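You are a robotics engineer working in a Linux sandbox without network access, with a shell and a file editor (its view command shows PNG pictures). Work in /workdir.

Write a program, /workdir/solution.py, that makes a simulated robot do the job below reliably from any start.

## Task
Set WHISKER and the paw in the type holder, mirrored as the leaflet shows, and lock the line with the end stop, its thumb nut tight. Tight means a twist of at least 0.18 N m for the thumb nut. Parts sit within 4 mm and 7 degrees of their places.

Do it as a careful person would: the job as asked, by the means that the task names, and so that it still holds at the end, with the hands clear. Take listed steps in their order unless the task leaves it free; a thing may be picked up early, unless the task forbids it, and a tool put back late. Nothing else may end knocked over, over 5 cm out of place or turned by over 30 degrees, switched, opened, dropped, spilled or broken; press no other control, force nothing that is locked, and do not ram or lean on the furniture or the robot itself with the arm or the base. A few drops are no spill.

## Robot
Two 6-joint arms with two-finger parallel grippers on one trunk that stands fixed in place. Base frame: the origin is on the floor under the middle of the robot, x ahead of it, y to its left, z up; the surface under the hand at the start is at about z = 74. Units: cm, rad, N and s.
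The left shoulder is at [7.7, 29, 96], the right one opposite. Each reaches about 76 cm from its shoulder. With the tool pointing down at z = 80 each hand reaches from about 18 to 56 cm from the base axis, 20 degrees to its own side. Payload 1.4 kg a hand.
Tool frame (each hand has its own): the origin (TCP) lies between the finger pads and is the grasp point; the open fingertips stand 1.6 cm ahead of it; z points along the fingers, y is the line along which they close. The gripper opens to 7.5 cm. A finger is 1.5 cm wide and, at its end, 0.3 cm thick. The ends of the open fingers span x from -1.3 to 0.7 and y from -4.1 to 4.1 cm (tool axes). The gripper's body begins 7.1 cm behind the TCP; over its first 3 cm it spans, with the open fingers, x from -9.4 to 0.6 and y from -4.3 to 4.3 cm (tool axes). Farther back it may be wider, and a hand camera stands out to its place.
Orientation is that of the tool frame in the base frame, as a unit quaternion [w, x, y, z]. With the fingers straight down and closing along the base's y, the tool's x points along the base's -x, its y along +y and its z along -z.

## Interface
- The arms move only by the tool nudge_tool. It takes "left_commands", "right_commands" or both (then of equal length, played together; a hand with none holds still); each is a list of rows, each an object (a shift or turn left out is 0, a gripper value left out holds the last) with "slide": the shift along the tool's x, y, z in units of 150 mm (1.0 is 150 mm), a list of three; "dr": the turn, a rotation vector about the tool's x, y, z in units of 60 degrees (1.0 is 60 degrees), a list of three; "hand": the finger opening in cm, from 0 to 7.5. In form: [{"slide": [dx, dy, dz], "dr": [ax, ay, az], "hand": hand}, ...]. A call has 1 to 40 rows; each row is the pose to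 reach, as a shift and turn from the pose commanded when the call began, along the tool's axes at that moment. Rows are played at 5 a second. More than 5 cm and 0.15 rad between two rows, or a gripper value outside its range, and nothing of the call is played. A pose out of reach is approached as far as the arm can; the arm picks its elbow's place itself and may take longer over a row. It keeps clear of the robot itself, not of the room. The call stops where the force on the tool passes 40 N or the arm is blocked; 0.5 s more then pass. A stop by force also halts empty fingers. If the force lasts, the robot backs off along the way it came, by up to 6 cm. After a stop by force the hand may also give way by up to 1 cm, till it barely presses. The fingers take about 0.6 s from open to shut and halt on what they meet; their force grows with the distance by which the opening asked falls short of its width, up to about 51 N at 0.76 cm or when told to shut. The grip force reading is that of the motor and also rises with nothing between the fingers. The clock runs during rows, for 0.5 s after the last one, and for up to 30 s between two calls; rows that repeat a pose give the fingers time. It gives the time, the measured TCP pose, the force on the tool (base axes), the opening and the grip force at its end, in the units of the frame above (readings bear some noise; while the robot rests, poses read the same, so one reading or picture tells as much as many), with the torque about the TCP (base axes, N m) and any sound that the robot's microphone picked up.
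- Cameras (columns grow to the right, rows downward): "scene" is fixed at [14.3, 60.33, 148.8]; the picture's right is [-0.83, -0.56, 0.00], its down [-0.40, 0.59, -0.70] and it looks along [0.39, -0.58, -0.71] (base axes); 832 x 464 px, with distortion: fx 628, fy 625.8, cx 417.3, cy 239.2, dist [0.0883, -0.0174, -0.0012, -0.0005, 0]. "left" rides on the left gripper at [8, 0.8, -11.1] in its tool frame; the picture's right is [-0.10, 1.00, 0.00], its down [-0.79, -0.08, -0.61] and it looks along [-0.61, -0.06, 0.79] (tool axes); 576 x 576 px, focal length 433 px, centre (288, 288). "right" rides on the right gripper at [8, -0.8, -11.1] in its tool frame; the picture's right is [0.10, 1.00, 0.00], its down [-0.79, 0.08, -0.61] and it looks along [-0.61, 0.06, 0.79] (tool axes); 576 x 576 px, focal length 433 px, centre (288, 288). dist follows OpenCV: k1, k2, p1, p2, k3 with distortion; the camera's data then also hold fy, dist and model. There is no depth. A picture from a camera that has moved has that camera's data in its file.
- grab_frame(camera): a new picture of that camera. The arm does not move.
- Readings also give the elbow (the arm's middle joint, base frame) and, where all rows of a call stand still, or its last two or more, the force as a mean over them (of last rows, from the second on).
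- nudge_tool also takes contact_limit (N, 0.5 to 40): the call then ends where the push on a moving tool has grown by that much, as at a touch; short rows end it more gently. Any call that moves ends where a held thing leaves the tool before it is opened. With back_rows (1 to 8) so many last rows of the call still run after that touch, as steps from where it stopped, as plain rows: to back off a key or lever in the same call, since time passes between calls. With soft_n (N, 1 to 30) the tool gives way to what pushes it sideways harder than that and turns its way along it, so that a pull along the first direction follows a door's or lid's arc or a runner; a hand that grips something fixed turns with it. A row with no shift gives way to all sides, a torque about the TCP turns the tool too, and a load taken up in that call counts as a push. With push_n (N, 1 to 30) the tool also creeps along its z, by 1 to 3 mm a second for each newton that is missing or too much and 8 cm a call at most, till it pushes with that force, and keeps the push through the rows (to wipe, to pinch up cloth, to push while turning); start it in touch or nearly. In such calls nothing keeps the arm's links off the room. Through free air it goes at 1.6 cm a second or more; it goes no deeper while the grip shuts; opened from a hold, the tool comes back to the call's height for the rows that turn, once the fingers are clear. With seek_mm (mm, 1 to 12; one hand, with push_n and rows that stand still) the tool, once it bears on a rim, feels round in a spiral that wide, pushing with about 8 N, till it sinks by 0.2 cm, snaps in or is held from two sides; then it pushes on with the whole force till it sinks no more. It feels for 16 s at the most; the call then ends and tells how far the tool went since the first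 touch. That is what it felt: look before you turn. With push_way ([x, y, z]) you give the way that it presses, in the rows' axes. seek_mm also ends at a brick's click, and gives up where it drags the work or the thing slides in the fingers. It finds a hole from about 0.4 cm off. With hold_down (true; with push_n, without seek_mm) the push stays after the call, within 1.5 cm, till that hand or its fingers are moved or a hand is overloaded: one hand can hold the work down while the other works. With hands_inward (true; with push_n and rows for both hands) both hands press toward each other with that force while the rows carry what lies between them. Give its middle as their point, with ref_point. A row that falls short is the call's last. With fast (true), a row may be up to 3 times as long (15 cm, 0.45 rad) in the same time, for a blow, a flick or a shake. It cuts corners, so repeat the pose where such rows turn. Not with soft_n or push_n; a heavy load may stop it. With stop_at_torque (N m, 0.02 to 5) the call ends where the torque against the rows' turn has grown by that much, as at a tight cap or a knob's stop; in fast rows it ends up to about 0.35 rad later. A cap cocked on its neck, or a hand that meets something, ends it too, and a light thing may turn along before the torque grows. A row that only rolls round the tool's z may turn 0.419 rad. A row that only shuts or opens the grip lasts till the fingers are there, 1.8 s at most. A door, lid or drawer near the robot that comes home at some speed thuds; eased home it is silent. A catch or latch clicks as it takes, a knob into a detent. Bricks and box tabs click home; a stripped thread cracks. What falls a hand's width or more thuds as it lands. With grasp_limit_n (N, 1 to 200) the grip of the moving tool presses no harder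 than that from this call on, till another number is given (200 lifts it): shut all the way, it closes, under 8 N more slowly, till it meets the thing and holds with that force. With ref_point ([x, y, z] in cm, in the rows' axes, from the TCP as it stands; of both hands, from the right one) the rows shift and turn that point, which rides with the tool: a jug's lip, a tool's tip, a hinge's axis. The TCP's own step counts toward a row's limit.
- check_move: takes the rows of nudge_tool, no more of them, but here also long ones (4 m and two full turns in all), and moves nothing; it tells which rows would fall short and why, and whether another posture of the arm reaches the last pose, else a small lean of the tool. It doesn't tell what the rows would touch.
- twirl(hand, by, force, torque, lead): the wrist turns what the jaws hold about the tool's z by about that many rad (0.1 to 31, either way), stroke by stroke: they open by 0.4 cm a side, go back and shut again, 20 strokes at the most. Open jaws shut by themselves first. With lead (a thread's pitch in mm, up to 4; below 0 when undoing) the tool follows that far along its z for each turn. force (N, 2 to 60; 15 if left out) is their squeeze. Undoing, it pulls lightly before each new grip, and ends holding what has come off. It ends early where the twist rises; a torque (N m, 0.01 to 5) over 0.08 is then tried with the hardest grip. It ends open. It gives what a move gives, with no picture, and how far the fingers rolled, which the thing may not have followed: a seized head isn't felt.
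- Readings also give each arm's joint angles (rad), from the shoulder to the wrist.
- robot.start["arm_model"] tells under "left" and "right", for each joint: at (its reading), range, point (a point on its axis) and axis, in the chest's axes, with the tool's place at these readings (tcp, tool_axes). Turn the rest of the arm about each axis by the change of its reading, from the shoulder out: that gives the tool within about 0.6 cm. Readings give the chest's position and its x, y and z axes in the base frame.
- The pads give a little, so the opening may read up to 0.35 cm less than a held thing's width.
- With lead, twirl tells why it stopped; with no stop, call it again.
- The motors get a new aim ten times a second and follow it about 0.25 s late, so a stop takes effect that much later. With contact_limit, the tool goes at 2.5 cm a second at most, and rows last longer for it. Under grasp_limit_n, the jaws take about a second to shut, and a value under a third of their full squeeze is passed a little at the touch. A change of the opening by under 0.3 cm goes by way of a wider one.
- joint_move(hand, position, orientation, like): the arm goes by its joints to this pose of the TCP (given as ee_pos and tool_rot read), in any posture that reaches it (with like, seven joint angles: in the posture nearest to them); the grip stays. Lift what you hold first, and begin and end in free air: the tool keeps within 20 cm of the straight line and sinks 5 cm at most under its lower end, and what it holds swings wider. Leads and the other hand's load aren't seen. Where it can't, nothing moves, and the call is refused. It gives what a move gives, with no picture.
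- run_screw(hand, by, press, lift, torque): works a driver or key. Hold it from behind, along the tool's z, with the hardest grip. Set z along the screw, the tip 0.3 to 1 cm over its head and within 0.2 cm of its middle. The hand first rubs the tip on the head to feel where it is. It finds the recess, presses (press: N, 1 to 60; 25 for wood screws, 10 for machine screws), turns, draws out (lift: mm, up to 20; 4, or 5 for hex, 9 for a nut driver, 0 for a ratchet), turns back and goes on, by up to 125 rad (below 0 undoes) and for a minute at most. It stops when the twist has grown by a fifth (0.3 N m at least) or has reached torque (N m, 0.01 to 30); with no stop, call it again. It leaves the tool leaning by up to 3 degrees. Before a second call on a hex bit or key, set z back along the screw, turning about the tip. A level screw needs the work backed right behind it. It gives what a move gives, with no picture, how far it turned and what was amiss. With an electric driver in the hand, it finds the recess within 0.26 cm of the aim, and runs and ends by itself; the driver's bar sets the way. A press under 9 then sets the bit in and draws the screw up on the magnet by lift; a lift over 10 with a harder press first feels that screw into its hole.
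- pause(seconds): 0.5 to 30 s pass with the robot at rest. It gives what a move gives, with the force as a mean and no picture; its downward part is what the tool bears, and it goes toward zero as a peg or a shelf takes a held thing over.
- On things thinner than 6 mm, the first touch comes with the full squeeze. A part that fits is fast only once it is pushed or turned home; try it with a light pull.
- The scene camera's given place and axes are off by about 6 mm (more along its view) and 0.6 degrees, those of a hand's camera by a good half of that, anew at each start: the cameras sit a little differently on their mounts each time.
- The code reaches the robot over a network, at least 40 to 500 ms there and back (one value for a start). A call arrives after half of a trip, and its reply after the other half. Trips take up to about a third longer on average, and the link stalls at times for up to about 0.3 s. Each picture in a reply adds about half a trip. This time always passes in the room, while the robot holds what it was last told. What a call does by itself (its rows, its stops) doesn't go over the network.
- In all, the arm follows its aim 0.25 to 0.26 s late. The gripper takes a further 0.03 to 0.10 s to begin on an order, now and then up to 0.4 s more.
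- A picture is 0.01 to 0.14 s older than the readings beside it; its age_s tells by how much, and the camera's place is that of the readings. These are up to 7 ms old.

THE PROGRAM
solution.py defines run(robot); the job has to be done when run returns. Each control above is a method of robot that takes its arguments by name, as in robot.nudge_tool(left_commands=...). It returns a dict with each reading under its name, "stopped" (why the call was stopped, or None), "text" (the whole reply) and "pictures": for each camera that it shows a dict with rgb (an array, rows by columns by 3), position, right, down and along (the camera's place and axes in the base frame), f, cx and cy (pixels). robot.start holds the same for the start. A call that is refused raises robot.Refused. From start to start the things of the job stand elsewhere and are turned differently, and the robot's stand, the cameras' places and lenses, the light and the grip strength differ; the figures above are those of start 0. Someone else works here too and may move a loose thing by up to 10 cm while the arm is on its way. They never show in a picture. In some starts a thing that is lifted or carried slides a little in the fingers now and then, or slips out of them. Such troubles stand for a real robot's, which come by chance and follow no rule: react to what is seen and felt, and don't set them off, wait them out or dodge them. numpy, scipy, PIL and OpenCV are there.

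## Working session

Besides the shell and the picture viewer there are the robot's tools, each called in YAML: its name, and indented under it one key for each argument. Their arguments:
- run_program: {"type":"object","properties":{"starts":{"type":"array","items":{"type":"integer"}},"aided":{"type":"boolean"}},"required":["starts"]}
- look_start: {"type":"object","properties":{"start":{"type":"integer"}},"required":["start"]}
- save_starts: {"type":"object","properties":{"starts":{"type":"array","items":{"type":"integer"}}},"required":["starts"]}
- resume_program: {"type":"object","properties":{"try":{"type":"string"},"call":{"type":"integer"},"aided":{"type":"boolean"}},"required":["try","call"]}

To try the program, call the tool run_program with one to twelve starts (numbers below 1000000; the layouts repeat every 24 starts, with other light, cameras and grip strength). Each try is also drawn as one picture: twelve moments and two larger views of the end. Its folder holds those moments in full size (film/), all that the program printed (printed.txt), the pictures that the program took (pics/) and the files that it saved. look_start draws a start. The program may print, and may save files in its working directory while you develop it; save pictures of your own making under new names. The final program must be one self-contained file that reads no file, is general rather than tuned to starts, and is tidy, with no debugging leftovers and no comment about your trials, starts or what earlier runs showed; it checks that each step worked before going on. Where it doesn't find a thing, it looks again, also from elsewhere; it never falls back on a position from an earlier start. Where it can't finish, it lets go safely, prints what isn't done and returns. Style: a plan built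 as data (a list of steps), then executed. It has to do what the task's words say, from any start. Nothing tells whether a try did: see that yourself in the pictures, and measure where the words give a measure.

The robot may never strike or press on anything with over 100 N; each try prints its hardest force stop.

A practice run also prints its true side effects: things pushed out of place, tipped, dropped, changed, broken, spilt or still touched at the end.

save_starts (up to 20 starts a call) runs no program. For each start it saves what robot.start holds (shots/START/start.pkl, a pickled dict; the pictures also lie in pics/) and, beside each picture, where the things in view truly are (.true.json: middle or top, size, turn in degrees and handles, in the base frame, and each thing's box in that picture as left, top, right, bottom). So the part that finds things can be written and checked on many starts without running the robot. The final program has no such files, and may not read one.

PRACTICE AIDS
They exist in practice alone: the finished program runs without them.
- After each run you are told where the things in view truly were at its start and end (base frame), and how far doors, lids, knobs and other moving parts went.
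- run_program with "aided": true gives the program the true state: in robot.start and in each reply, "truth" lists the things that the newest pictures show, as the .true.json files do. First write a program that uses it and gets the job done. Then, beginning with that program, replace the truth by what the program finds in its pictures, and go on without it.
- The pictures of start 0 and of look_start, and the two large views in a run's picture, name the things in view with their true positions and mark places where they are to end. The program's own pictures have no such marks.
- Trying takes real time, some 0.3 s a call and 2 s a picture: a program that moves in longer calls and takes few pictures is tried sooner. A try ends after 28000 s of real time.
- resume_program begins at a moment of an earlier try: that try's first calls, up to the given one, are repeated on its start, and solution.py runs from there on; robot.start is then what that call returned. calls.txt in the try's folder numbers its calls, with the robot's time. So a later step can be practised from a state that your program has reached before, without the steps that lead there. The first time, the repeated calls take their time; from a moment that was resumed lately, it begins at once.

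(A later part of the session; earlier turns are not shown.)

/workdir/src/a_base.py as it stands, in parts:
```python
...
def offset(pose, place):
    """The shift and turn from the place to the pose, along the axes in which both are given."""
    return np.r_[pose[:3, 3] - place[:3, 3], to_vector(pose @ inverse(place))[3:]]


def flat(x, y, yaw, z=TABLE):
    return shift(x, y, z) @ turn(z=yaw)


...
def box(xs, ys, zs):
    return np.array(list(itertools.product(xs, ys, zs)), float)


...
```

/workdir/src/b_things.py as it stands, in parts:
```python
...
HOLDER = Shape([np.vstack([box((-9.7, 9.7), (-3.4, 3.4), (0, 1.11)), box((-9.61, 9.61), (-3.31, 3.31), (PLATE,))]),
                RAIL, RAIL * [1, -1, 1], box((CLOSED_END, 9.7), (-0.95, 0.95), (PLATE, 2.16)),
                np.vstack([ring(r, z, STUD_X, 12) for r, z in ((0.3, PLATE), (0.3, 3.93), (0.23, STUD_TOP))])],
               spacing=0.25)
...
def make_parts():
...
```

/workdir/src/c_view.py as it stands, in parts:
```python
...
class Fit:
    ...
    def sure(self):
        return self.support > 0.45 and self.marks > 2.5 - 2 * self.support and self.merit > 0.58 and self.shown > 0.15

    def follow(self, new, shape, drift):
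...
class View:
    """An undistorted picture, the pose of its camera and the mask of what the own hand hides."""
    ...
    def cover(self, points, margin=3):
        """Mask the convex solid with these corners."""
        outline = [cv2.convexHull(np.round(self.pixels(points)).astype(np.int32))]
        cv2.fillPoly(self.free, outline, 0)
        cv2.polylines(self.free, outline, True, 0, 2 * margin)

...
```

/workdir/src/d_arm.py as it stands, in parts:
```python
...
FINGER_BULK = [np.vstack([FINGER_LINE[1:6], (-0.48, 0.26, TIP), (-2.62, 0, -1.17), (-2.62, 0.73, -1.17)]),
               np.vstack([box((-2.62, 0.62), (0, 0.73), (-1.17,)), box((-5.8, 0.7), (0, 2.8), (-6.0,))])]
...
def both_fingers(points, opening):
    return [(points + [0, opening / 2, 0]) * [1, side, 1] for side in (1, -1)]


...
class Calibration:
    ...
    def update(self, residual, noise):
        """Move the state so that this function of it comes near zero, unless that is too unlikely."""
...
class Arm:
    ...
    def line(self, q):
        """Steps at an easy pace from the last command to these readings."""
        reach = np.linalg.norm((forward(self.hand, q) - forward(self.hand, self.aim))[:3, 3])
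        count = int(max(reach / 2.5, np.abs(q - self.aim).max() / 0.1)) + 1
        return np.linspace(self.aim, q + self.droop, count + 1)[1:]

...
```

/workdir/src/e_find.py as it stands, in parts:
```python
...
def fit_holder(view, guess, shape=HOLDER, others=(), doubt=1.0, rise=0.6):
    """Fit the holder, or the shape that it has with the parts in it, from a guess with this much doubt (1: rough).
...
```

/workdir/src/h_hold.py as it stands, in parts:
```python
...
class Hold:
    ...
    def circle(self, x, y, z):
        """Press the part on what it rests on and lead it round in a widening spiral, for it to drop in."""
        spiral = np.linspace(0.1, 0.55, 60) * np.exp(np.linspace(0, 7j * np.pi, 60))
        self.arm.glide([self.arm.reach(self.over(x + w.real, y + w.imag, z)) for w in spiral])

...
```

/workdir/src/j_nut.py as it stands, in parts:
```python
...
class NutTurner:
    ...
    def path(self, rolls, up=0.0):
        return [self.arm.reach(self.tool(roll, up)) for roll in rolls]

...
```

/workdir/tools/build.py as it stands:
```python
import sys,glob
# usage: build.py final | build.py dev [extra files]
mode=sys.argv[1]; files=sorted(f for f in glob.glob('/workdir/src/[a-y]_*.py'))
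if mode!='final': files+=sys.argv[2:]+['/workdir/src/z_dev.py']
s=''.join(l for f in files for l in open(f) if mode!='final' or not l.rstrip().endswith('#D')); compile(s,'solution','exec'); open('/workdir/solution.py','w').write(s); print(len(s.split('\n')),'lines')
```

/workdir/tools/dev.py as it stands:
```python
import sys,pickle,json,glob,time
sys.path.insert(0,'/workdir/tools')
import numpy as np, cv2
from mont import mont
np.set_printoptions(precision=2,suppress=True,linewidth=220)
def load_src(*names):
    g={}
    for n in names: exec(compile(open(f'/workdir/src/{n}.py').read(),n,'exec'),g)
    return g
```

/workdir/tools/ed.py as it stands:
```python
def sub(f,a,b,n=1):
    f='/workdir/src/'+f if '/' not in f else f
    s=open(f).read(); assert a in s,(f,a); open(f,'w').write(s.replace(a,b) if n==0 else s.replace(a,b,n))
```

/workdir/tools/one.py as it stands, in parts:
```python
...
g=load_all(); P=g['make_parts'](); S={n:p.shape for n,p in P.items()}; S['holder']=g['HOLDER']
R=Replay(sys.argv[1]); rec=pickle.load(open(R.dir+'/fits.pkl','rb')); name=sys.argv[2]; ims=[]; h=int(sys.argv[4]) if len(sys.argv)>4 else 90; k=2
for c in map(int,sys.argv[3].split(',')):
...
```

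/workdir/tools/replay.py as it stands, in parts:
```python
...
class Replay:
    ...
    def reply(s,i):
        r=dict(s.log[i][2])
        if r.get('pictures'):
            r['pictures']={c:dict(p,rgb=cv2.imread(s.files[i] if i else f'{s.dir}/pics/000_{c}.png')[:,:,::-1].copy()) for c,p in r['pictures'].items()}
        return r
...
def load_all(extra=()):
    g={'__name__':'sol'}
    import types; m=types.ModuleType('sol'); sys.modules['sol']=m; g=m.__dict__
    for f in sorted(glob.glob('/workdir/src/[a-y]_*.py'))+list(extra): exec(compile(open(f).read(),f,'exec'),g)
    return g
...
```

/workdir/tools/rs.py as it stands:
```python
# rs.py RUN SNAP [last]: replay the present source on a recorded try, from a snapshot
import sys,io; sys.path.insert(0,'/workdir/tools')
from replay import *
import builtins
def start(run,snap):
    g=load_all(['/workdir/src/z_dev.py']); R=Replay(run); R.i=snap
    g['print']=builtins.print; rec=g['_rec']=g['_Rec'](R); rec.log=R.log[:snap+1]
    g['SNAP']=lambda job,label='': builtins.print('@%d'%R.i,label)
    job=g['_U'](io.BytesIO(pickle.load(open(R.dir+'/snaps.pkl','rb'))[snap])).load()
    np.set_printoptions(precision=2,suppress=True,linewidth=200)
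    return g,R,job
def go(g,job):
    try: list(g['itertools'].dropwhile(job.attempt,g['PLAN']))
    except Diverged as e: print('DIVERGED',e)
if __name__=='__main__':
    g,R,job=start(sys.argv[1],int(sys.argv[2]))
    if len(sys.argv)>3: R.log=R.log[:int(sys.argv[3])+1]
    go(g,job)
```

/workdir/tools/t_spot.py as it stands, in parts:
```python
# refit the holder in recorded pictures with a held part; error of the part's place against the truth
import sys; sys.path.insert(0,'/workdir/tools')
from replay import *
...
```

```bash
cd /workdir && cat tools/t_spot.py | head -40; cat > tools/t_sure.py <<'E'
import sys; sys.path.insert(0,'/workdir/tools')
from replay import *
g=load_all(); globals().update({k:g[k] for k in 'View shift turn flat inverse carry fit_holder HOLDER make_parts both_fingers FINGER_BULK box offset'.split()})
P=make_parts(); rng=np.random.default_rng(int(sys.argv[1])); out=[]
for run in sys.argv[2:]:
    R=Replay(run); rec=pickle.load(open(R.dir+'/fits.pkl','rb')); by={}
    for r in rec: by.setdefault(r['call'],[]).append(r)
    calls=[c for c in by if any(r['name']=='holder' for r in by[c])]
    for c in rng.choice(calls,22,replace=False):
        H=[r for r in by[c] if r['name']=='holder'][-1]
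        if H['support']<0.43: continue
        pic=list(R.reply(c)['pictures'].values())[0]; v=View(pic,H['eye'])
        for bulk in FINGER_BULK:
            for f in both_fingers(bulk,H['opening']): v.cover(f,3)
        v.cover(box((-9.4,0.7),(-8,8),(-9,-6.1)),8); v.pose=H['cam']; true=H['cam']@H['seen']
        others=[(P[r['name']].shape,H['cam']@r['seen']) for r in by[c] if r['name'] in P][-1:] if H['opening']<3 else []
        f=fit_holder(v,true,HOLDER,others); d=offset(f.pose,true); out.append((run,c,1,f.support,f.marks,f.shown,np.linalg.norm(d[:3]),H['support']))
        for k in range(4):
            guess=true@flat(*rng.normal(size=2)*(1.5,4)[k%2],rng.normal()*0.15*(k>1),0)
            f=fit_holder(v,guess,HOLDER,others); d=offset(f.pose,true); out.append((run,c,0,f.support,f.marks,f.shown,np.linalg.norm(d[:3]),H['support']))
pickle.dump(out,open('/tmp/sure%s.pkl'%sys.argv[1],'wb'))
E
(OMP_NUM_THREADS=1 python3 tools/t_sure.py 0 041_start67 041_start70 041_start72 039_start57 041_start68 036_start53 & OMP_NUM_THREADS=1 python3 tools/t_sure.py 1 039_start50 040_start62 040_start65 041_start69 041_start71 035_start49; wait)
cat > /tmp/j.py <<'E'
import pickle,numpy as np,cv2
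o=sum((pickle.load(open('/tmp/sure%d.pkl'%k,'rb')) for k in (0,1)),[])
im=np.full((760,1000,3),255,np.uint8)
for s in np.arange(0.1,1,0.1): cv2.line(im,(int(s*1000),0),(int(s*1000),740),(220,220,220)); cv2.putText(im,'%.1f'%s,(int(s*1000),755),0,0.4,(0,0,0))
for m in range(7): cv2.line(im,(0,740-m*110),(1000,740-m*110),(220,220,220)); cv2.putText(im,str(m),(0,738-m*110),0,0.4,(0,0,0))
for r in o:
    if r[5]>0.15: cv2.circle(im,(int(r[3]*1000),int(740-r[4]*110)),3,(0,160,0) if r[6]<0.45 else (0,160,255) if r[6]<1 else (0,0,255),-1)
cv2.imwrite('/workdir/view/a.png',im)
E
python3 /tmp/j.py
```

```text
# refit the holder in recorded pictures with a held part; error of the part's place against the truth
import sys; sys.path.insert(0,'/workdir/tools')
from replay import *
g=load_all(); globals().update({k:v for k,v in g.items() if not k.startswith('__')})
P=make_parts(); names=list(P); rng=np.random.default_rng(1); doubt=float(sys.argv[1]); every=int(sys.argv[2])
for run in sys.argv[3:]:
    R=Replay(run); rec=pickle.load(open('/tmp/fits_'+os.path.basename(R.dir)+'.pkl','rb')); E={}; t0=time.time(); k=0
    for c in sorted({r['call'] for r in rec if r['call']})[::every]:
        last={r['name']:r for r in rec if r['call']==c}; parts=[n for n in last if n in P]
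        if 'holder' in last and len(parts)==1 and last['holder']['opening']<3:
            n=parts[0]; r=last['holder']; T=R.truth(c); h,t=T['type holder'],T[n]
            p=carry(inverse(flat(*h['centre'][:2],h['yaw']*DEG)),t['centre'])-[0,0,t['size'][2]/2]
            v=View(list(R.reply(c)['pictures'].values())[0],r['eye'].copy())
            for bulk in FINGER_BULK:
                for f in both_fingers(bulk,r['opening']): v.cover(f,3)
            v.cover(box((-9.4,0.7),(-8,8),(-9,-6.1)),8); v.pose=r['cam']; X=r['cam']@last[n]['seen']; S=HOLDER
            for m in names[:names.index(n)]: S=S.joined(P[m].shape,P[m].place)
            G=r['cam']@r['seen']; G=G@shift(((inverse(G)@X)[:3,3]-p)[0])
            G=G@from_vector(rng.normal(0,1,6)*[0.8,0.3,0.3,0.012,0.012,0.02]*doubt)
            f=fit_holder(v,G,S,[(P[n].shape,X)],doubt); e=(inverse(f.pose)@X)[:3,3]-p; k+=1
            E.setdefault(n,[]).append(np.r_[e,f.support,f.marks,f.margin,np.sqrt(f.cov[0,0])])
            if np.abs(e).max()>0.3 or f.margin<0.4: print('  bad',c,n,e,'%.2f marks %.2f margin %.2f'%(f.support,f.marks,f.margin),f.pick)
    print(run,'%.2fs'%((time.time()-t0)/k)); [print('  ',n,len(e),np.mean(e,0),np.std(e,0)[:3]) for n,e in E.items()]
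```

View /workdir/view/a.png

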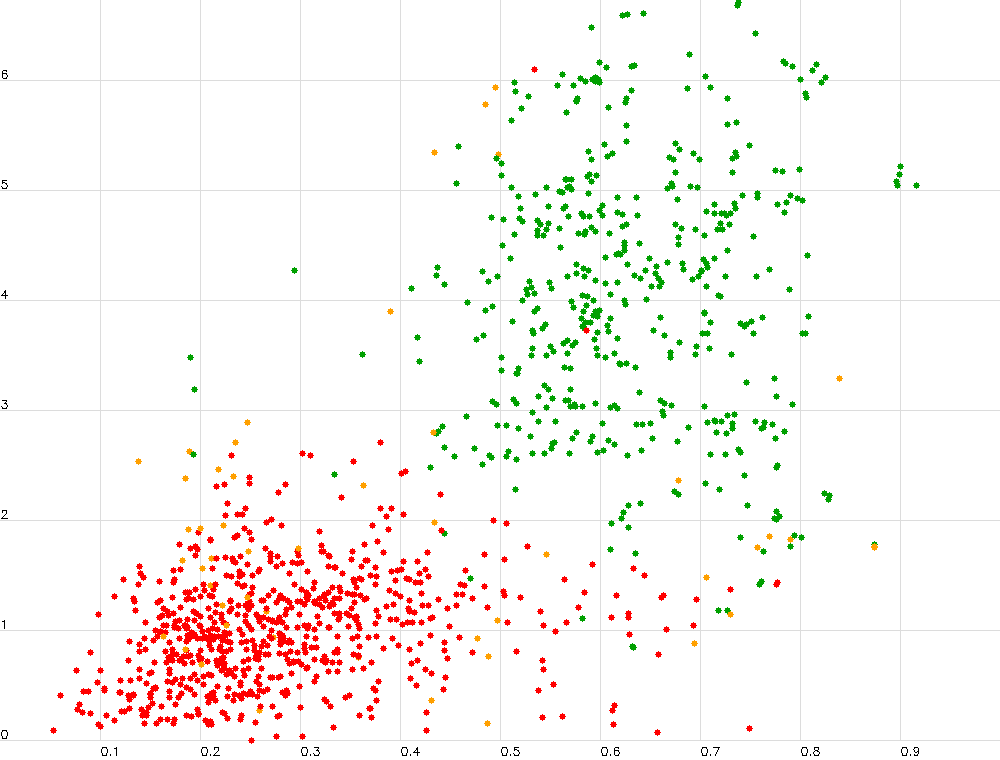

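```bash
cd /workdir && cat > /tmp/e.py <<'E'
import sys; sys.path.insert(0,'/workdir/tools')
from ed import sub
sub('c_view.py','''        return self.support > 0.45 and self.marks > 2.5 - 2 * self.support and self.merit > 0.58 and self.shown > 0.15
''','''        """Whether this is the holder: the fainter its edges, the better its marks have to show."""
        needed = np.interp(self.support, [0.35, 0.42, 0.5, 0.55, 0.75], [3.2, 2.45, 2.05, 1.45, 1.0], left=np.inf)
        return self.marks > needed and self.shown > 0.15
''')
E
python3 /tmp/e.py; python3 tools/rs.py 041_start67 538 552 | cut -c1-170; python3 tools/build.py dev
```

```text
@538 put the thumb nut on the stud
@538 fetch thumb nut
route thumb nut 3.4 n 0 left tilt 0 skew 0 q 0 [33.05 25.35] True
  near thumb nut 0.78 1.00 [ 1.7   0.23 -0.34] -0.0 z 73.66
  near thumb nut 0.78 1.00 [-0.09 -0.16  0.11] -0.0 z 73.78
  down [ 0.01 -0.04  0.13] q2 2.08
DIVERGED call 547 nudge_tool
2329 lines
```

run_program:
  starts: [73,74,75,76,77,78,79,80,81,82]

```text
start 73: the program ran to its end; ended at 1504 s after 724 calls; force stops 0; side effects: none; picture: runs/044_start73/film.png
truly, at the start (base frame, cm): type holder middle [52.9, 16.1, 76.0], turned -91.0 degrees; brass w type middle [49.3, 2.9, 75.1], turned -19.0 degrees; brass h type middle [36.7, -7.5, 75.1], turned -163.0 degrees; brass i type middle [34.4, 36.1, 75.1], turned -55.0 degrees; brass s type middle [50.4, -0.9, 75.1], turned 117.0 degrees; brass k type middle [47.6, 30.0, 75.1], turned -16.0 degrees; brass e type middle [62.4, 8.8, 75.1], turned -170.0 degrees; brass r type middle [36.1, 17.9, 75.1], turned -171.0 degrees; brass paw type middle [32.0, 13.4, 75.1], turned -61.0 degrees; end stop middle [65.3, 15.3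, 74.7], turned 39.0 degrees; thumb nut middle [31.9, -0.5, 74.8], turned -146.0 degrees; collar middle [35.3, -17.8, 74.8], turned 110.0 degrees; purse middle [43.1, -17.8, 74.9], turned -86.0 degrees; black leather ring middle [44.8, 44.0, 74.6], turned -90.0 degrees; key case middle [50.4, -17.8, 74.9], turned -95.0 degrees; steel pommel middle [52.3, 43.5, 74.6], turned -90.0 degrees
truly, at the end (base frame, cm): type holder middle [48.9, 25.1, 76.0], turned -75.0 degrees; brass w type middle [50.8, 18.1, 76.3], turned -75.0 degrees; brass h type middle [50.2, 20.0, 76.3], turned 105.0 degrees; brass i type middle [49.9, 21.3, 76.3], turned 105.0 degrees; brass s type middle [49.5, 22.5, 76.3], turned 105.0 degrees; brass k type middle [49.1, 24.0, 76.3], turned -75.0 degrees; brass e type middle [48.8, 25.4, 76.3], turned -75.0 degrees; brass r type middle [48.4, 26.7, 76.3], turned -75.0 degrees; brass paw type middle [47.9, 28.4, 76.3], turned -75.0 degrees; end stop middle [47.1, 31.6, 75.9], turned -75.0 degrees; thumb nut middle [46.9, 32.5, 77.4], turned -153.0 degrees; order box right side middle [38.0, -43.9, 74.1], turned to 0.0 degrees (shut 90.0, open 0.0); order box right front ear middle [38.0, -32.7, 74.1], turned to -0.0 degrees (shut 90.0, open 0.0); black leather ring middle [44.8, 44.0, 74.6], turned -90.0 degrees; order box right back ear middle [38.0, -55.0, 74.1], turned to 0.0 degrees (shut 90.0, open 0.0); red leather ring middle [44.8, 50.5, 74.6], turned -90.0 degrees
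truly, parts that move: order box inner wall turns from 90 (shut) to 0 (open) degrees: -0 at the start, -0 to -0 on the way, -0 at the end; order box back wall turns from 90 (shut) to 0 (open) degrees: -0 at the start, -0 to -0 on the way, -0 at the end; order box right side turns from 90 (shut) to 0 (open) degrees: 0 at the start, 0 to 0 on the way, 0 at the end; order box right front ear turns from 90 (shut) to 0 (open) degrees: -0 at the start, -0 to -0 on the way, -0 at the end; order box front wall turns from 90 (shut) to 0 (open) degrees: -0 at the start, -0 to -0 on the way, -0 at the end; order box right back ear turns from 90 (shut) to 0 (open) degrees: 0 at the start, 0 to 0 on the way, 0 at the end
38 the K isn't where it was; 246 the left arm was stopped on its way; 280 the right arm was stopped on its way; 561 the thumb nut doesn't go in; done: the line is set and locked

start 74: the program ran to its end; ended at 1880 s after 878 calls; force stops 0; side effects: type nut on the floor; picture: runs/044_start74/film.png
truly, at the start (base frame, cm): type holder middle [53.7, -9.7, 76.0], turned -85.0 degrees; brass w type middle [46.6, 20.0, 75.1], turned -87.0 degrees; brass h type middle [37.2, -14.1, 75.1], turned -49.0 degrees; brass i type middle [36.5, 10.4, 75.1], turned -90.0 degrees; brass s type middle [33.2, -12.9, 75.1], turned 63.0 degrees; brass k type middle [27.2, 5.8, 75.1], turned 42.0 degrees; brass e type middle [40.1, 21.7, 75.1], turned 37.0 degrees; brass r type middle [57.7, 21.8, 75.1], turned 176.0 degrees; brass paw type middle [38.1, 2.8, 75.1], turned 113.0 degrees; end stop middle [30.2, 25.1, 74.7], turned -92.0 degrees; thumb nut middle [36.1, -5.6, 74.8], turned 128.0 degrees; black leather ring middle [32.3, 40.5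, 74.6], turned -90.0 degrees; beige leather ring middle [33.8, 47.0, 74.6], turned -90.0 degrees; red leather ring middle [39.8, 40.5, 74.6], turned -90.0 degrees; collar middle [30.3, -27.8, 74.8], turned 110.0 degrees; purse middle [38.1, -27.8, 74.9], turned -86.0 degrees
truly, at the end (base frame, cm): type holder middle [46.0, -7.4, 76.0], turned -47.0 degrees; brass w type middle [50.9, -12.8, 76.3], turned -47.0 degrees; brass h type middle [49.6, -11.3, 76.3], turned -47.0 degrees; brass i type middle [48.6, -10.3, 76.3], turned -47.0 degrees; brass s type middle [47.8, -9.4, 76.3], turned 133.0 degrees; brass k type middle [46.8, -8.2, 76.3], turned -47.0 degrees; brass e type middle [45.8, -7.2, 76.3], turned -47.0 degrees; brass r type middle [44.8, -6.1, 76.3], turned -47.0 degrees; brass paw type middle [43.7, -4.8, 76.3], turned -47.0 degrees; end stop middle [41.4, -2.4, 75.9], turned -47.0 degrees; black leather ring middle [32.3, 40.5, 74.6], turned -90.0 degrees; order box right front ear middle [33.0, -42.7, 74.1], turned to -0.0 degrees (shut 90.0, open 0.0); collar middle [30.3, -27.8, 74.8], turned 110.0 degrees; beige leather ring middle [33.8, 47.0, 74.6], turned -90.0 degrees; red leather ring middle [39.8, 40.5, 74.6], turned -90.0 degrees; purse middle [38.1, -27.8, 74.9], turned -86.0 degrees
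truly, parts that move: order box right front ear turns from 90 (shut) to 0 (open) degrees: -0 at the start, -0 to -0 on the way, -0 at the end; order box right side turns from 90 (shut) to 0 (open) degrees: 0 at the start, 0 to 0 on the way, 0 at the end; order box wall top turns from 90 (shut) to 0 (open) degrees: -0 at the start, -0 to -0 on the way, -0 at the end; order box inner wall turns from 90 (shut) to 0 (open) degrees: -0 at the start, -0 to -0 on the way, -0 at the end; order box front wall turns from 90 (shut) to 0 (open) degrees: -0 at the start, -0 to -0 on the way, -0 at the end
70 the W isn't where it was; 275 the E isn't in the hand as it should be; 329 the hand doesn't come to rest at the E; 340 the E isn't where it was; 555 the end stop isn't in the hand as it should be; 623 the right arm was stopped on its way; 695 the thumb nut wasn't found; 767 the thumb nut wasn't found; 785 the thumb nut isn't where it was; 795 the thumb nut isn't where it was; 805 the thumb nut isn't where it was; 815 the thumb nut isn't where it was; 825 the thumb nut isn't where it was; 835 the thumb nut isn't where it was; 845 the thumb nut isn't where it was; 855 the thumb nut isn't where it was; 865 the thumb nut isn't where it was; not done: tighten the thumb nut

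start 75: the program ran to its end; ended at 1196 s after 588 calls; force stops 0; side effects: none; picture: runs/044_start75/film.png
truly, at the start (base frame, cm): type holder middle [42.6, 3.1, 76.0], turned -136.0 degrees; brass w type middle [36.1, 18.4, 75.1], turned -100.0 degrees; brass h type middle [32.2, 21.6, 75.1], turned -84.0 degrees; brass i type middle [54.4, 2.5, 75.1], turned -155.0 degrees; brass s type middle [50.9, -12.8, 75.1], turned -14.0 degrees; brass k type middle [47.7, 20.6, 75.1], turned 51.0 degrees; brass e type middle [30.4, -4.2, 75.1], turned -119.0 degrees; brass r type middle [36.2, -18.1, 75.1], turned 11.0 degrees; brass paw type middle [26.9, 1.2, 75.1], turned 78.0 degrees; end stop middle [44.4, -19.6, 74.7], turned -47.0 degrees; thumb nut middle [36.7, -11.2, 74.8], turned 30.0 degrees; collar middle [30.3, -27.8, 74.8], turned 110.0 degrees; purse middle [38.1, -27.8, 74.9], turned -86.0 degrees; key case middle [45.4, -27.8, 74.9], turned -95.0 degrees; tape measure middle [52.4, -28.0, 74.8], turned -120.0 degrees; order box inner wall middle [44.8, -36.9, 74.1], turned to -0.0 degrees (shut 90.0, open 0.0)
truly, at the end (base frame, cm): type holder middle [40.0, 5.2, 76.0], turned -114.0 degrees; brass w type middle [37.0, -1.3, 76.3], turned -114.0 degrees; brass h type middle [37.8, 0.5, 76.3], turned -114.0 degrees; brass i type middle [38.4, 1.7, 76.3], turned -114.0 degrees; brass s type middle [38.9, 2.9, 76.3], turned 66.0 degrees; brass k type middle [39.5, 4.3, 76.3], turned -114.0 degrees; brass e type middle [40.1, 5.6, 76.3], turned -114.0 degrees; brass r type middle [40.7, 6.9, 76.3], turned -114.0 degrees; brass paw type middle [41.4, 8.4, 76.3], turned -114.0 degrees; end stop middle [42.8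, 11.5, 75.9], turned -114.0 degrees; thumb nut middle [43.1, 12.2, 77.4], turned -81.0 degrees; order box right front ear middle [33.0, -42.7, 74.1], turned to -0.0 degrees (shut 90.0, open 0.0); collar middle [30.3, -27.8, 74.8], turned 110.0 degrees; black leather ring middle [39.8, 34.0, 74.6], turned -90.0 degrees; order box right side middle [33.0, -53.9, 74.1], turned to 0.0 degrees (shut 90.0, open 0.0); purse middle [38.1, -27.8, 74.9], turned -86.0 degrees
truly, parts that move: order box inner wall turns from 90 (shut) to 0 (open) degrees: -0 at the start, -0 to -0 on the way, -0 at the end; order box right front ear turns from 90 (shut) to 0 (open) degrees: -0 at the start, -0 to -0 on the way, -0 at the end; order box right side turns from 90 (shut) to 0 (open) degrees: 0 at the start, 0 to 0 on the way, 0 at the end; order box wall top turns from 90 (shut) to 0 (open) degrees: -0 at the start, -0 to -0 on the way, -0 at the end
122 the I is gripped too low to go between the rails; 280 the R isn't where it was; done: the line is set and locked

start 76: the program ran to its end; ended at 996 s after 504 calls; force stops 0; side effects: none; picture: runs/044_start76/film.png
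truly, at the start (base frame, cm): type holder middle [40.6, 14.8, 76.0], turned -111.0 degrees; brass w type middle [28.4, 35.9, 75.1], turned 47.0 degrees; brass h type middle [52.3, 14.2, 75.1], turned 179.0 degrees; brass i type middle [28.8, 28.0, 75.1], turned 22.0 degrees; brass s type middle [47.8, -6.7, 75.1], turned 67.0 degrees; brass k type middle [52.9, 32.2, 75.1], turned 89.0 degrees; brass e type middle [44.9, -1.9, 75.1], turned 121.0 degrees; brass r type middle [44.0, 30.2, 75.1], turned 138.0 degrees; brass paw type middle [31.2, 6.1, 75.1], turned -109.0 degrees; end stop middle [52.2, 19.1, 74.7], turned -122.0 degrees; thumb nut middle [38.6, -1.7, 74.8], turned -64.0 degrees; order box right side middle [33.0, -38.9, 74.1], turned to 0.0 degrees (shut 90.0, open 0.0); order box right back ear middle [33.0, -50.0, 74.1], turned to 0.0 degrees (shut 90.0, open 0.0); black leather ring middle [32.3, 55.5, 74.6], turned -90.0 degrees; order box right front ear middle [33.0, -27.7, 74.1], turned to -0.0 degrees (shut 90.0, open 0.0); order box middle [44.8, -38.9, 74.1], turned 180.0 degrees
truly, at the end (base frame, cm): type holder middle [40.4, 15.7, 76.0], turned -110.0 degrees; brass w type middle [38.0, 9.0, 76.3], turned -109.0 degrees; brass h type middle [38.7, 10.8, 76.3], turned 71.0 degrees; brass i type middle [39.1, 12.1, 76.3], turned 71.0 degrees; brass s type middle [39.6, 13.3, 76.3], turned 71.0 degrees; brass k type middle [40.1, 14.7, 76.3], turned -109.0 degrees; brass e type middle [40.6, 16.1, 76.3], turned -109.0 degrees; brass r type middle [41.1, 17.4, 76.3], turned -109.0 degrees; brass paw type middle [41.7, 19.1, 76.3], turned -109.0 degrees; end stop middle [42.8, 22.2, 75.9], turned -110.0 degrees; thumb nut middle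 [43.0, 22.9, 77.4], turned -114.0 degrees; order box right side middle [33.0, -38.9, 74.1], turned to 0.0 degrees (shut 90.0, open 0.0); order box right back ear middle [33.0, -50.0, 74.1], turned to 0.0 degrees (shut 90.0, open 0.0); order box right front ear middle [33.0, -27.7, 74.1], turned to -0.0 degrees (shut 90.0, open 0.0); order box middle [44.8, -38.9, 74.1], turned 180.0 degrees; order box right lid wing middle [33.9, -61.2, 74.1], turned to 0.0 degrees (shut 90.0, open 0.0)
truly, parts that move: order box right side turns from 90 (shut) to 0 (open) degrees: 0 at the start, 0 to 0 on the way, 0 at the end; order box right back ear turns from 90 (shut) to 0 (open) degrees: 0 at the start, 0 to 0 on the way, 0 at the end; order box right front ear turns from 90 (shut) to 0 (open) degrees: -0 at the start, -0 to -0 on the way, -0 at the end; order box back wall turns from 90 (shut) to 0 (open) degrees: -0 at the start, -0 to -0 on the way, -0 at the end; order box inner wall turns from 90 (shut) to 0 (open) degrees: -0 at the start, -0 to -0 on the way, -0 at the end; order box right lid wing turns from 90 (shut) to 0 (open) degrees: 0 at the start, 0 to 0 on the way, 0 at the end; order box front wall turns from 90 (shut) to 0 (open) degrees: -0 at the start, -0 to -0 on the way, -0 at the end; order box wall top turns from 90 (shut) to 0 (open) degrees: -0 at the start, -0 to -0 on the way, -0 at the end
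done: the line is set and locked

start 77: the program ran to its end; ended at 1143 s after 581 calls; force stops 0; side effects: none; picture: runs/044_start77/film.png
truly, at the start (base frame, cm): type holder middle [46.4, 32.0, 76.0], turned 178.0 degrees; brass w type middle [40.6, 16.3, 75.1], turned -35.0 degrees; brass h type middle [44.7, 2.7, 75.1], turned -6.0 degrees; brass i type middle [40.8, 47.6, 75.1], turned -80.0 degrees; brass s type middle [44.3, 21.7, 75.1], turned 141.0 degrees; brass k type middle [32.0, 12.0, 75.1], turned 107.0 degrees; brass e type middle [62.4, 6.0, 75.1], turned 11.0 degrees; brass r type middle [32.1, 34.2, 75.1], turned -84.0 degrees; brass paw type middle [62.5, 22.6, 75.1], turned -117.0 degrees; end stop middle [35.7, 41.4, 74.7], turned 22.0 degrees; thumb nut middle [58.9, 11.4, 74.8], turned 120.0 degrees; collar middle [35.3, -12.8, 74.8], turned 110.0 degrees; purse middle [43.1, -12.8, 74.9], turned -86.0 degrees; key case middle [50.4, -12.8, 74.9], turned -95.0 degrees; order box right front ear middle [38.0, -27.7, 74.1], turned to -0.0 degrees (shut 90.0, open 0.0); order box inner wall middle [49.8, -21.9, 74.1], turned to -0.0 degrees (shut 90.0, open 0.0)
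truly, at the end (base frame, cm): type holder middle [42.2, 34.0, 76.0], turned -174.0 degrees; brass w type middle [35.1, 33.3, 76.3], turned -174.0 degrees; brass h type middle [37.0, 33.5, 76.3], turned 6.0 degrees; brass i type middle [38.4, 33.6, 76.3], turned -174.0 degrees; brass s type middle [39.7, 33.8, 76.3], turned -174.0 degrees; brass k type middle [41.1, 34.0, 76.3], turned -174.0 degrees; brass e type middle [42.6, 34.1, 76.3], turned -174.0 degrees; brass r type middle [44.0, 34.2, 76.3], turned -174.0 degrees; brass paw type middle [45.7, 34.4, 76.3], turned -174.0 degrees; end stop middle [49.0, 34.8, 75.9], turned -174.0 degrees; thumb nut middle [49.9, 34.8, 77.4], turned 129.0 degrees; order box right side middle [38.0, -38.9, 74.1], turned to 0.0 degrees (shut 90.0, open 0.0); order box right back ear middle [38.0, -50.0, 74.1], turned to 0.0 degrees (shut 90.0, open 0.0); order box right front ear middle [38.0, -27.7, 74.1], turned to -0.0 degrees (shut 90.0, open 0.0); black leather ring middle [44.8, 49.0, 74.6], turned -90.0 degrees; red leather ring middle [44.8, 55.5, 74.6], turned -90.0 degrees
truly, parts that move: order box right front ear turns from 90 (shut) to 0 (open) degrees: -0 at the start, -0 to -0 on the way, -0 at the end; order box inner wall turns from 90 (shut) to 0 (open) degrees: -0 at the start, -0 to -0 on the way, -0 at the end; order box right lid wing turns from 90 (shut) to 0 (open) degrees: 0 at the start, 0 to 0 on the way, 0 at the end; order box back wall turns from 90 (shut) to 0 (open) degrees: -0 at the start, -0 to -0 on the way, -0 at the end; order box lid turns from 90 (shut) to 0 (open) degrees: 0 at the start, 0 to 0 on the way, 0 at the end; order box right side turns from 90 (shut) to 0 (open) degrees: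 0 at the start, 0 to 0 on the way, 0 at the end; order box left front ear turns from 90 (shut) to 0 (open) degrees: -0 at the start, -0 to -0 on the way, -0 at the end; order box wall top turns from 90 (shut) to 0 (open) degrees: -0 at the start, -0 to -0 on the way, -0 at the end
128 the H isn't where it was; done: the line is set and locked

start 78: the program ran to its end; ended at 1156 s after 532 calls; force stops 0; side effects: none; picture: runs/044_start78/film.png
truly, at the start (base frame, cm): type holder middle [58.2, 19.7, 76.0], turned -84.0 degrees; brass w type middle [50.8, 27.3, 75.1], turned -107.0 degrees; brass h type middle [59.4, 0.9, 75.1], turned 129.0 degrees; brass i type middle [41.7, 19.7, 75.1], turned 3.0 degrees; brass s type middle [42.1, 6.6, 75.1], turned -46.0 degrees; brass k type middle [44.2, 26.0, 75.1], turned -16.0 degrees; brass e type middle [54.4, 36.1, 75.1], turned -94.0 degrees; brass r type middle [46.2, 21.4, 75.1], turned -149.0 degrees; brass paw type middle [65.2, 4.3, 75.1], turned 65.0 degrees; end stop middle [61.5, 35.0, 74.7], turned 176.0 degrees; thumb nut middle [47.2, 15.5, 74.8], turned 40.0 degrees; collar middle [40.3, -12.8, 74.8], turned 110.0 degrees; purse middle [48.1, -12.8, 74.9], turned -86.0 degrees; order box right front ear middle [43.0, -27.7, 74.1], turned to -0.0 degrees (shut 90.0, open 0.0); key case middle [55.4, -12.8, 74.9], turned -95.0 degrees; order box inner wall middle [54.8, -21.9, 74.1], turned to -0.0 degrees (shut 90.0, open 0.0)
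truly, at the end (base frame, cm): type holder middle [45.2, 30.4, 76.0], turned -62.0 degrees; brass w type middle [48.6, 24.1, 76.3], turned -62.0 degrees; brass h type middle [47.7, 25.8, 76.3], turned 118.0 degrees; brass i type middle [47.0, 27.0, 76.3], turned 118.0 degrees; brass s type middle [46.4, 28.2, 76.3], turned 118.0 degrees; brass k type middle [45.7, 29.5, 76.3], turned -62.0 degrees; brass e type middle [45.0, 30.8, 76.3], turned -61.0 degrees; brass r type middle [44.3, 32.0, 76.3], turned -62.0 degrees; brass paw type middle [43.5, 33.5, 76.3], turned -62.0 degrees; end stop middle [42.0, 36.3, 75.9], turned -61.0 degrees; thumb nut middle [41.5, 37.2, 77.4], turned 44.0 degrees; order box right side middle [43.0, -38.9, 74.1], turned to 0.0 degrees (shut 90.0, open 0.0); order box right back ear middle [43.0, -50.0, 74.1], turned to 0.0 degrees (shut 90.0, open 0.0); order box right front ear middle [43.0, -27.7, 74.1], turned to -0.0 degrees (shut 90.0, open 0.0); black leather ring middle [49.8, 49.0, 74.6], turned -90.0 degrees; order box right lid wing middle [43.9, -61.2, 74.1], turned to 0.0 degrees (shut 90.0, open 0.0)
truly, parts that move: order box right front ear turns from 90 (shut) to 0 (open) degrees: -0 at the start, -0 to -0 on the way, -0 at the end; order box inner wall turns from 90 (shut) to 0 (open) degrees: -0 at the start, -0 to -0 on the way, -0 at the end; order box right side turns from 90 (shut) to 0 (open) degrees: 0 at the start, 0 to 0 on the way, 0 at the end; order box right back ear turns from 90 (shut) to 0 (open) degrees: 0 at the start, 0 to 0 on the way, 0 at the end; order box right lid wing turns from 90 (shut) to 0 (open) degrees: 0 at the start, 0 to 0 on the way, 0 at the end
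done: the line is set and locked

start 79: the program ran to its end; ended at 1367 s after 712 calls; force stops 0; side effects: none; picture: runs/044_start79/film.png
truly, at the start (base frame, cm): type holder middle [55.6, 23.7, 76.0], turned 1.0 degrees; brass w type middle [40.8, 32.9, 75.1], turned -166.0 degrees; brass h type middle [57.6, 15.2, 75.1], turned -68.0 degrees; brass i type middle [66.0, 5.5, 75.1], turned -89.0 degrees; brass s type middle [49.0, 5.7, 75.1], turned 178.0 degrees; brass k type middle [39.0, 45.1, 75.1], turned -111.0 degrees; brass e type middle [54.0, 15.9, 75.1], turned -91.0 degrees; brass r type middle [32.3, 42.5, 75.1], turned -168.0 degrees; brass paw type middle [37.3, -9.5, 75.1], turned 67.0 degrees; end stop middle [48.0, 13.0, 74.7], turned -43.0 degrees; thumb nut middle [58.2, 31.3, 74.8], turned 157.0 degrees; collar middle [35.3, -17.8, 74.8], turned 110.0 degrees; black leather ring middle [44.8, 44.0, 74.6], turned -90.0 degrees; purse middle [43.1, -17.8, 74.9], turned -86.0 degrees; black leather ring middle [37.3, 50.5, 74.6], turned -90.0 degrees; steel pommel middle [52.3, 43.5, 74.6], turned -90.0 degrees
truly, at the end (base frame, cm): type holder middle [42.0, 24.4, 76.0], turned -6.0 degrees; brass w type middle [49.1, 23.7, 76.3], turned -6.0 degrees; brass h type middle [47.2, 23.8, 76.3], turned -6.0 degrees; brass i type middle [45.8, 24.0, 76.3], turned -6.0 degrees; brass s type middle [44.6, 24.1, 76.3], turned 174.0 degrees; brass k type middle [43.1, 24.3, 76.3], turned -6.0 degrees; brass e type middle [41.6, 24.4, 76.3], turned -6.0 degrees; brass r type middle [40.2, 24.6, 76.3], turned -8.0 degrees; brass paw type middle [38.4, 24.7, 76.3], turned -6.0 degrees; end stop middle [35.3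, 25.0, 75.9], turned -6.0 degrees; thumb nut middle [34.4, 25.2, 77.4], turned 124.0 degrees; order box right side middle [38.0, -43.9, 74.1], turned to 0.0 degrees (shut 90.0, open 0.0); order box right front ear middle [38.0, -32.7, 74.1], turned to -0.0 degrees (shut 90.0, open 0.0); black leather ring middle [37.3, 50.5, 74.6], turned -90.0 degrees; order box right back ear middle [38.0, -55.0, 74.1], turned to 0.0 degrees (shut 90.0, open 0.0); black leather ring middle [44.8, 44.0, 74.6], turned -90.0 degrees
truly, parts that move: order box right side turns from 90 (shut) to 0 (open) degrees: 0 at the start, 0 to 0 on the way, 0 at the end; order box right front ear turns from 90 (shut) to 0 (open) degrees: -0 at the start, -0 to -0 on the way, -0 at the end; order box inner wall turns from 90 (shut) to 0 (open) degrees: -0 at the start, -0 to -0 on the way, -0 at the end; order box right back ear turns from 90 (shut) to 0 (open) degrees: 0 at the start, 0 to 0 on the way, 0 at the end
30 the holder isn't where it was; 172 the I isn't where it was; 357 the R isn't where it was; 408 the left arm fell short of a pose; 423 the R isn't where it was; 470 the paw isn't where it was; 502 the left arm fell short of a pose; 517 the paw isn't where it was; 562 the end stop sticks on its way down; done: the line is set and locked

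start 80: the program ran to its end; ended at 1019 s after 523 calls; force stops 0; side effects: none; picture: runs/044_start80/film.png
truly, at the start (base frame, cm): type holder middle [53.8, 8.5, 76.0], turned 97.0 degrees; brass w type middle [44.6, 11.0, 75.1], turned -151.0 degrees; brass h type middle [64.4, -6.3, 75.1], turned 103.0 degrees; brass i type middle [52.2, 30.1, 75.1], turned 140.0 degrees; brass s type middle [37.3, 11.9, 75.1], turned 71.0 degrees; brass k type middle [32.3, 8.2, 75.1], turned -114.0 degrees; brass e type middle [59.3, 24.6, 75.1], turned 101.0 degrees; brass r type middle [38.7, 16.0, 75.1], turned 92.0 degrees; brass paw type middle [44.9, 1.3, 75.1], turned -74.0 degrees; end stop middle [40.0, 34.8, 74.7], turned -32.0 degrees; thumb nut middle [65.2, 5.8, 74.8], turned -90.0 degrees; collar middle [35.3, -17.8, 74.8], turned 110.0 degrees; purse middle [43.1, -17.8, 74.9], turned -86.0 degrees; black leather ring middle [37.3, 50.5, 74.6], turned -90.0 degrees; beige leather ring middle [38.8, 57.0, 74.6], turned -90.0 degrees; key case middle [50.4, -17.8, 74.9], turned -95.0 degrees
truly, at the end (base frame, cm): type holder middle [47.1, 15.7, 76.0], turned 50.0 degrees; brass w type middle [51.7, 21.2, 76.3], turned 50.0 degrees; brass h type middle [50.4, 19.7, 76.3], turned -130.0 degrees; brass i type middle [49.5, 18.7, 76.3], turned 50.0 degrees; brass s type middle [48.7, 17.7, 76.3], turned 50.0 degrees; brass k type middle [47.8, 16.5, 76.3], turned 50.0 degrees; brass e type middle [46.8, 15.4, 76.3], turned 50.0 degrees; brass r type middle [45.9, 14.4, 76.3], turned 50.0 degrees; brass paw type middle [44.8, 13.0, 76.3], turned 50.0 degrees; end stop middle [42.6, 10.3, 75.9], turned 50.0 degrees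; thumb nut middle [42.2, 9.8, 77.4], turned -155.0 degrees; order box right side middle [38.0, -43.9, 74.1], turned to 0.0 degrees (shut 90.0, open 0.0); order box right front ear middle [38.0, -32.7, 74.1], turned to -0.0 degrees (shut 90.0, open 0.0); order box right back ear middle [38.0, -55.0, 74.1], turned to 0.0 degrees (shut 90.0, open 0.0); black leather ring middle [44.8, 44.0, 74.6], turned -90.0 degrees; red leather ring middle [44.8, 50.5, 74.6], turned -90.0 degrees
truly, parts that move: order box inner wall turns from 90 (shut) to 0 (open) degrees: -0 at the start, -0 to -0 on the way, -0 at the end; order box right side turns from 90 (shut) to 0 (open) degrees: 0 at the start, 0 to 0 on the way, 0 at the end; order box right back ear turns from 90 (shut) to 0 (open) degrees: 0 at the start, 0 to 0 on the way, 0 at the end; order box right front ear turns from 90 (shut) to 0 (open) degrees: -0 at the start, -0 to -0 on the way, -0 at the end; order box wall top turns from 90 (shut) to 0 (open) degrees: -0 at the start, -0 to -0 on the way, -0 at the end
53 the holder isn't where it was; done: the line is set and locked

start 81: the program ran to its end; ended at 1081 s after 550 calls; force stops 0; side effects: none; picture: runs/044_start81/film.png
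truly, at the start (base frame, cm): type holder middle [66.0, 21.7, 76.0], turned 62.0 degrees; brass w type middle [50.9, 16.5, 75.1], turned -4.0 degrees; brass h type middle [50.9, 28.4, 75.1], turned 101.0 degrees; brass i type middle [41.5, 14.2, 75.1], turned 97.0 degrees; brass s type middle [48.9, 3.4, 75.1], turned -150.0 degrees; brass k type middle [46.3, 35.6, 75.1], turned -23.0 degrees; brass e type middle [49.8, 20.8, 75.1], turned 149.0 degrees; brass r type middle [45.3, 27.1, 75.1], turned -85.0 degrees; brass paw type middle [63.7, 0.6, 75.1], turned -148.0 degrees; end stop middle [50.1, -5.0, 74.7], turned 77.0 degrees; thumb nut middle [55.3, 1.0, 74.8], turned 73.0 degrees; order box right side middle [48.0, -43.9, 74.1], turned to 0.0 degrees (shut 90.0, open 0.0); order box right front ear middle [48.0, -32.7, 74.1], turned to -0.0 degrees (shut 90.0, open 0.0); order box right back ear middle [48.0, -55.0, 74.1], turned to 0.0 degrees (shut 90.0, open 0.0); collar middle [45.3, -17.8, 74.8], turned 110.0 degrees; order box middle [59.8, -43.9, 74.1], turned 180.0 degrees
truly, at the end (base frame, cm): type holder middle [50.9, 18.7, 76.0], turned -6.0 degrees; brass w type middle [58.0, 17.9, 76.3], turned -6.0 degrees; brass h type middle [56.1, 18.1, 76.3], turned -6.0 degrees; brass i type middle [54.7, 18.3, 76.3], turned -6.0 degrees; brass s type middle [53.5, 18.4, 76.3], turned 174.0 degrees; brass k type middle [52.0, 18.6, 76.3], turned -6.0 degrees; brass e type middle [50.5, 18.7, 76.3], turned -6.0 degrees; brass r type middle [49.1, 18.9, 76.3], turned -6.0 degrees; brass paw type middle [47.4, 19.0, 76.3], turned -6.0 degrees; end stop middle [44.2, 19.3, 75.9], turned -6.0 degrees; thumb nut middle [43.3, 19.5, 77.4], turned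 129.0 degrees; order box right side middle [48.0, -43.9, 74.1], turned to 0.0 degrees (shut 90.0, open 0.0); black leather ring middle [47.3, 50.5, 74.6], turned -90.0 degrees; order box right front ear middle [48.0, -32.7, 74.1], turned to -0.0 degrees (shut 90.0, open 0.0); order box right back ear middle [48.0, -55.0, 74.1], turned to 0.0 degrees (shut 90.0, open 0.0); beige leather ring middle [48.8, 57.0, 74.6], turned -90.0 degrees
truly, parts that move: order box right side turns from 90 (shut) to 0 (open) degrees: 0 at the start, 0 to 0 on the way, 0 at the end; order box right front ear turns from 90 (shut) to 0 (open) degrees: -0 at the start, -0 to -0 on the way, -0 at the end; order box right back ear turns from 90 (shut) to 0 (open) degrees: 0 at the start, 0 to 0 on the way, 0 at the end; order box inner wall turns from 90 (shut) to 0 (open) degrees: -0 at the start, -0 to -0 on the way, -0 at the end; order box wall top turns from 90 (shut) to 0 (open) degrees: -0 at the start, -0 to -0 on the way, -0 at the end
302 the holder's stud slipped from the fingers; done: the line is set and locked

start 82: the program ran to its end; ended at 1043 s after 527 calls; force stops 0; side effects: none; picture: runs/044_start82/film.png
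truly, at the start (base frame, cm): type holder middle [47.9, 16.5, 76.0], turned 101.0 degrees; brass w type middle [38.3, -4.3, 75.1], turned 11.0 degrees; brass h type middle [31.1, 19.7, 75.1], turned 146.0 degrees; brass i type middle [41.9, 33.5, 75.1], turned 77.0 degrees; brass s type middle [28.8, -5.0, 75.1], turned 110.0 degrees; brass k type middle [40.0, 10.1, 75.1], turned -43.0 degrees; brass e type middle [58.3, 4.3, 75.1], turned 137.0 degrees; brass r type middle [60.2, 9.5, 75.1], turned -95.0 degrees; brass paw type middle [37.1, 31.4, 75.1], turned 38.0 degrees; end stop middle [49.7, -2.6, 74.7], turned 65.0 degrees; thumb nut middle [57.7, 17.4, 74.8], turned -86.0 degrees; order box right side middle [33.0, -43.9, 74.1], turned to 0.0 degrees (shut 90.0, open 0.0); order box right front ear middle [33.0, -32.7, 74.1], turned to -0.0 degrees (shut 90.0, open 0.0); order box middle [44.8, -43.9, 74.1], turned 180.0 degrees; order box front wall middle [44.8, -32.7, 74.1], turned to -0.0 degrees (shut 90.0, open 0.0); order box right back ear middle [33.0, -55.0, 74.1], turned to 0.0 degrees (shut 90.0, open 0.0)
truly, at the end (base frame, cm): type holder middle [46.1, 19.8, 76.0], turned 87.0 degrees; brass w type middle [46.4, 27.0, 76.3], turned 87.0 degrees; brass h type middle [46.3, 25.0, 76.3], turned 87.0 degrees; brass i type middle [46.3, 23.6, 76.3], turned -93.0 degrees; brass s type middle [46.2, 22.4, 76.3], turned 87.0 degrees; brass k type middle [46.2, 20.9, 76.3], turned 87.0 degrees; brass e type middle [46.1, 19.4, 76.3], turned 87.0 degrees; brass r type middle [46.0, 18.0, 76.3], turned 87.0 degrees; brass paw type middle [45.9, 16.3, 76.3], turned 86.0 degrees; end stop middle [45.8, 13.0, 75.9], turned 87.0 degrees; thumb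 nut middle [45.7, 12.1, 77.4], turned -23.0 degrees; order box right side middle [33.0, -43.9, 74.1], turned to 0.0 degrees (shut 90.0, open 0.0); black leather ring middle [32.3, 50.5, 74.6], turned -90.0 degrees; order box right front ear middle [33.0, -32.7, 74.1], turned to -0.0 degrees (shut 90.0, open 0.0); black leather ring middle [39.8, 44.0, 74.6], turned -90.0 degrees; order box right back ear middle [33.0, -55.0, 74.1], turned to 0.0 degrees (shut 90.0, open 0.0)
truly, parts that move: order box right side turns from 90 (shut) to 0 (open) degrees: 0 at the start, 0 to 0 on the way, 0 at the end; order box right front ear turns from 90 (shut) to 0 (open) degrees: -0 at the start, -0 to -0 on the way, -0 at the end; order box front wall turns from 90 (shut) to 0 (open) degrees: -0 at the start, -0 to -0 on the way, -0 at the end; order box right back ear turns from 90 (shut) to 0 (open) degrees: 0 at the start, 0 to 0 on the way, 0 at the end; order box inner wall turns from 90 (shut) to 0 (open) degrees: -0 at the start, -0 to -0 on the way, -0 at the end
30 the holder isn't where it was; 215 the E isn't where it was; done: the line is set and locked
```

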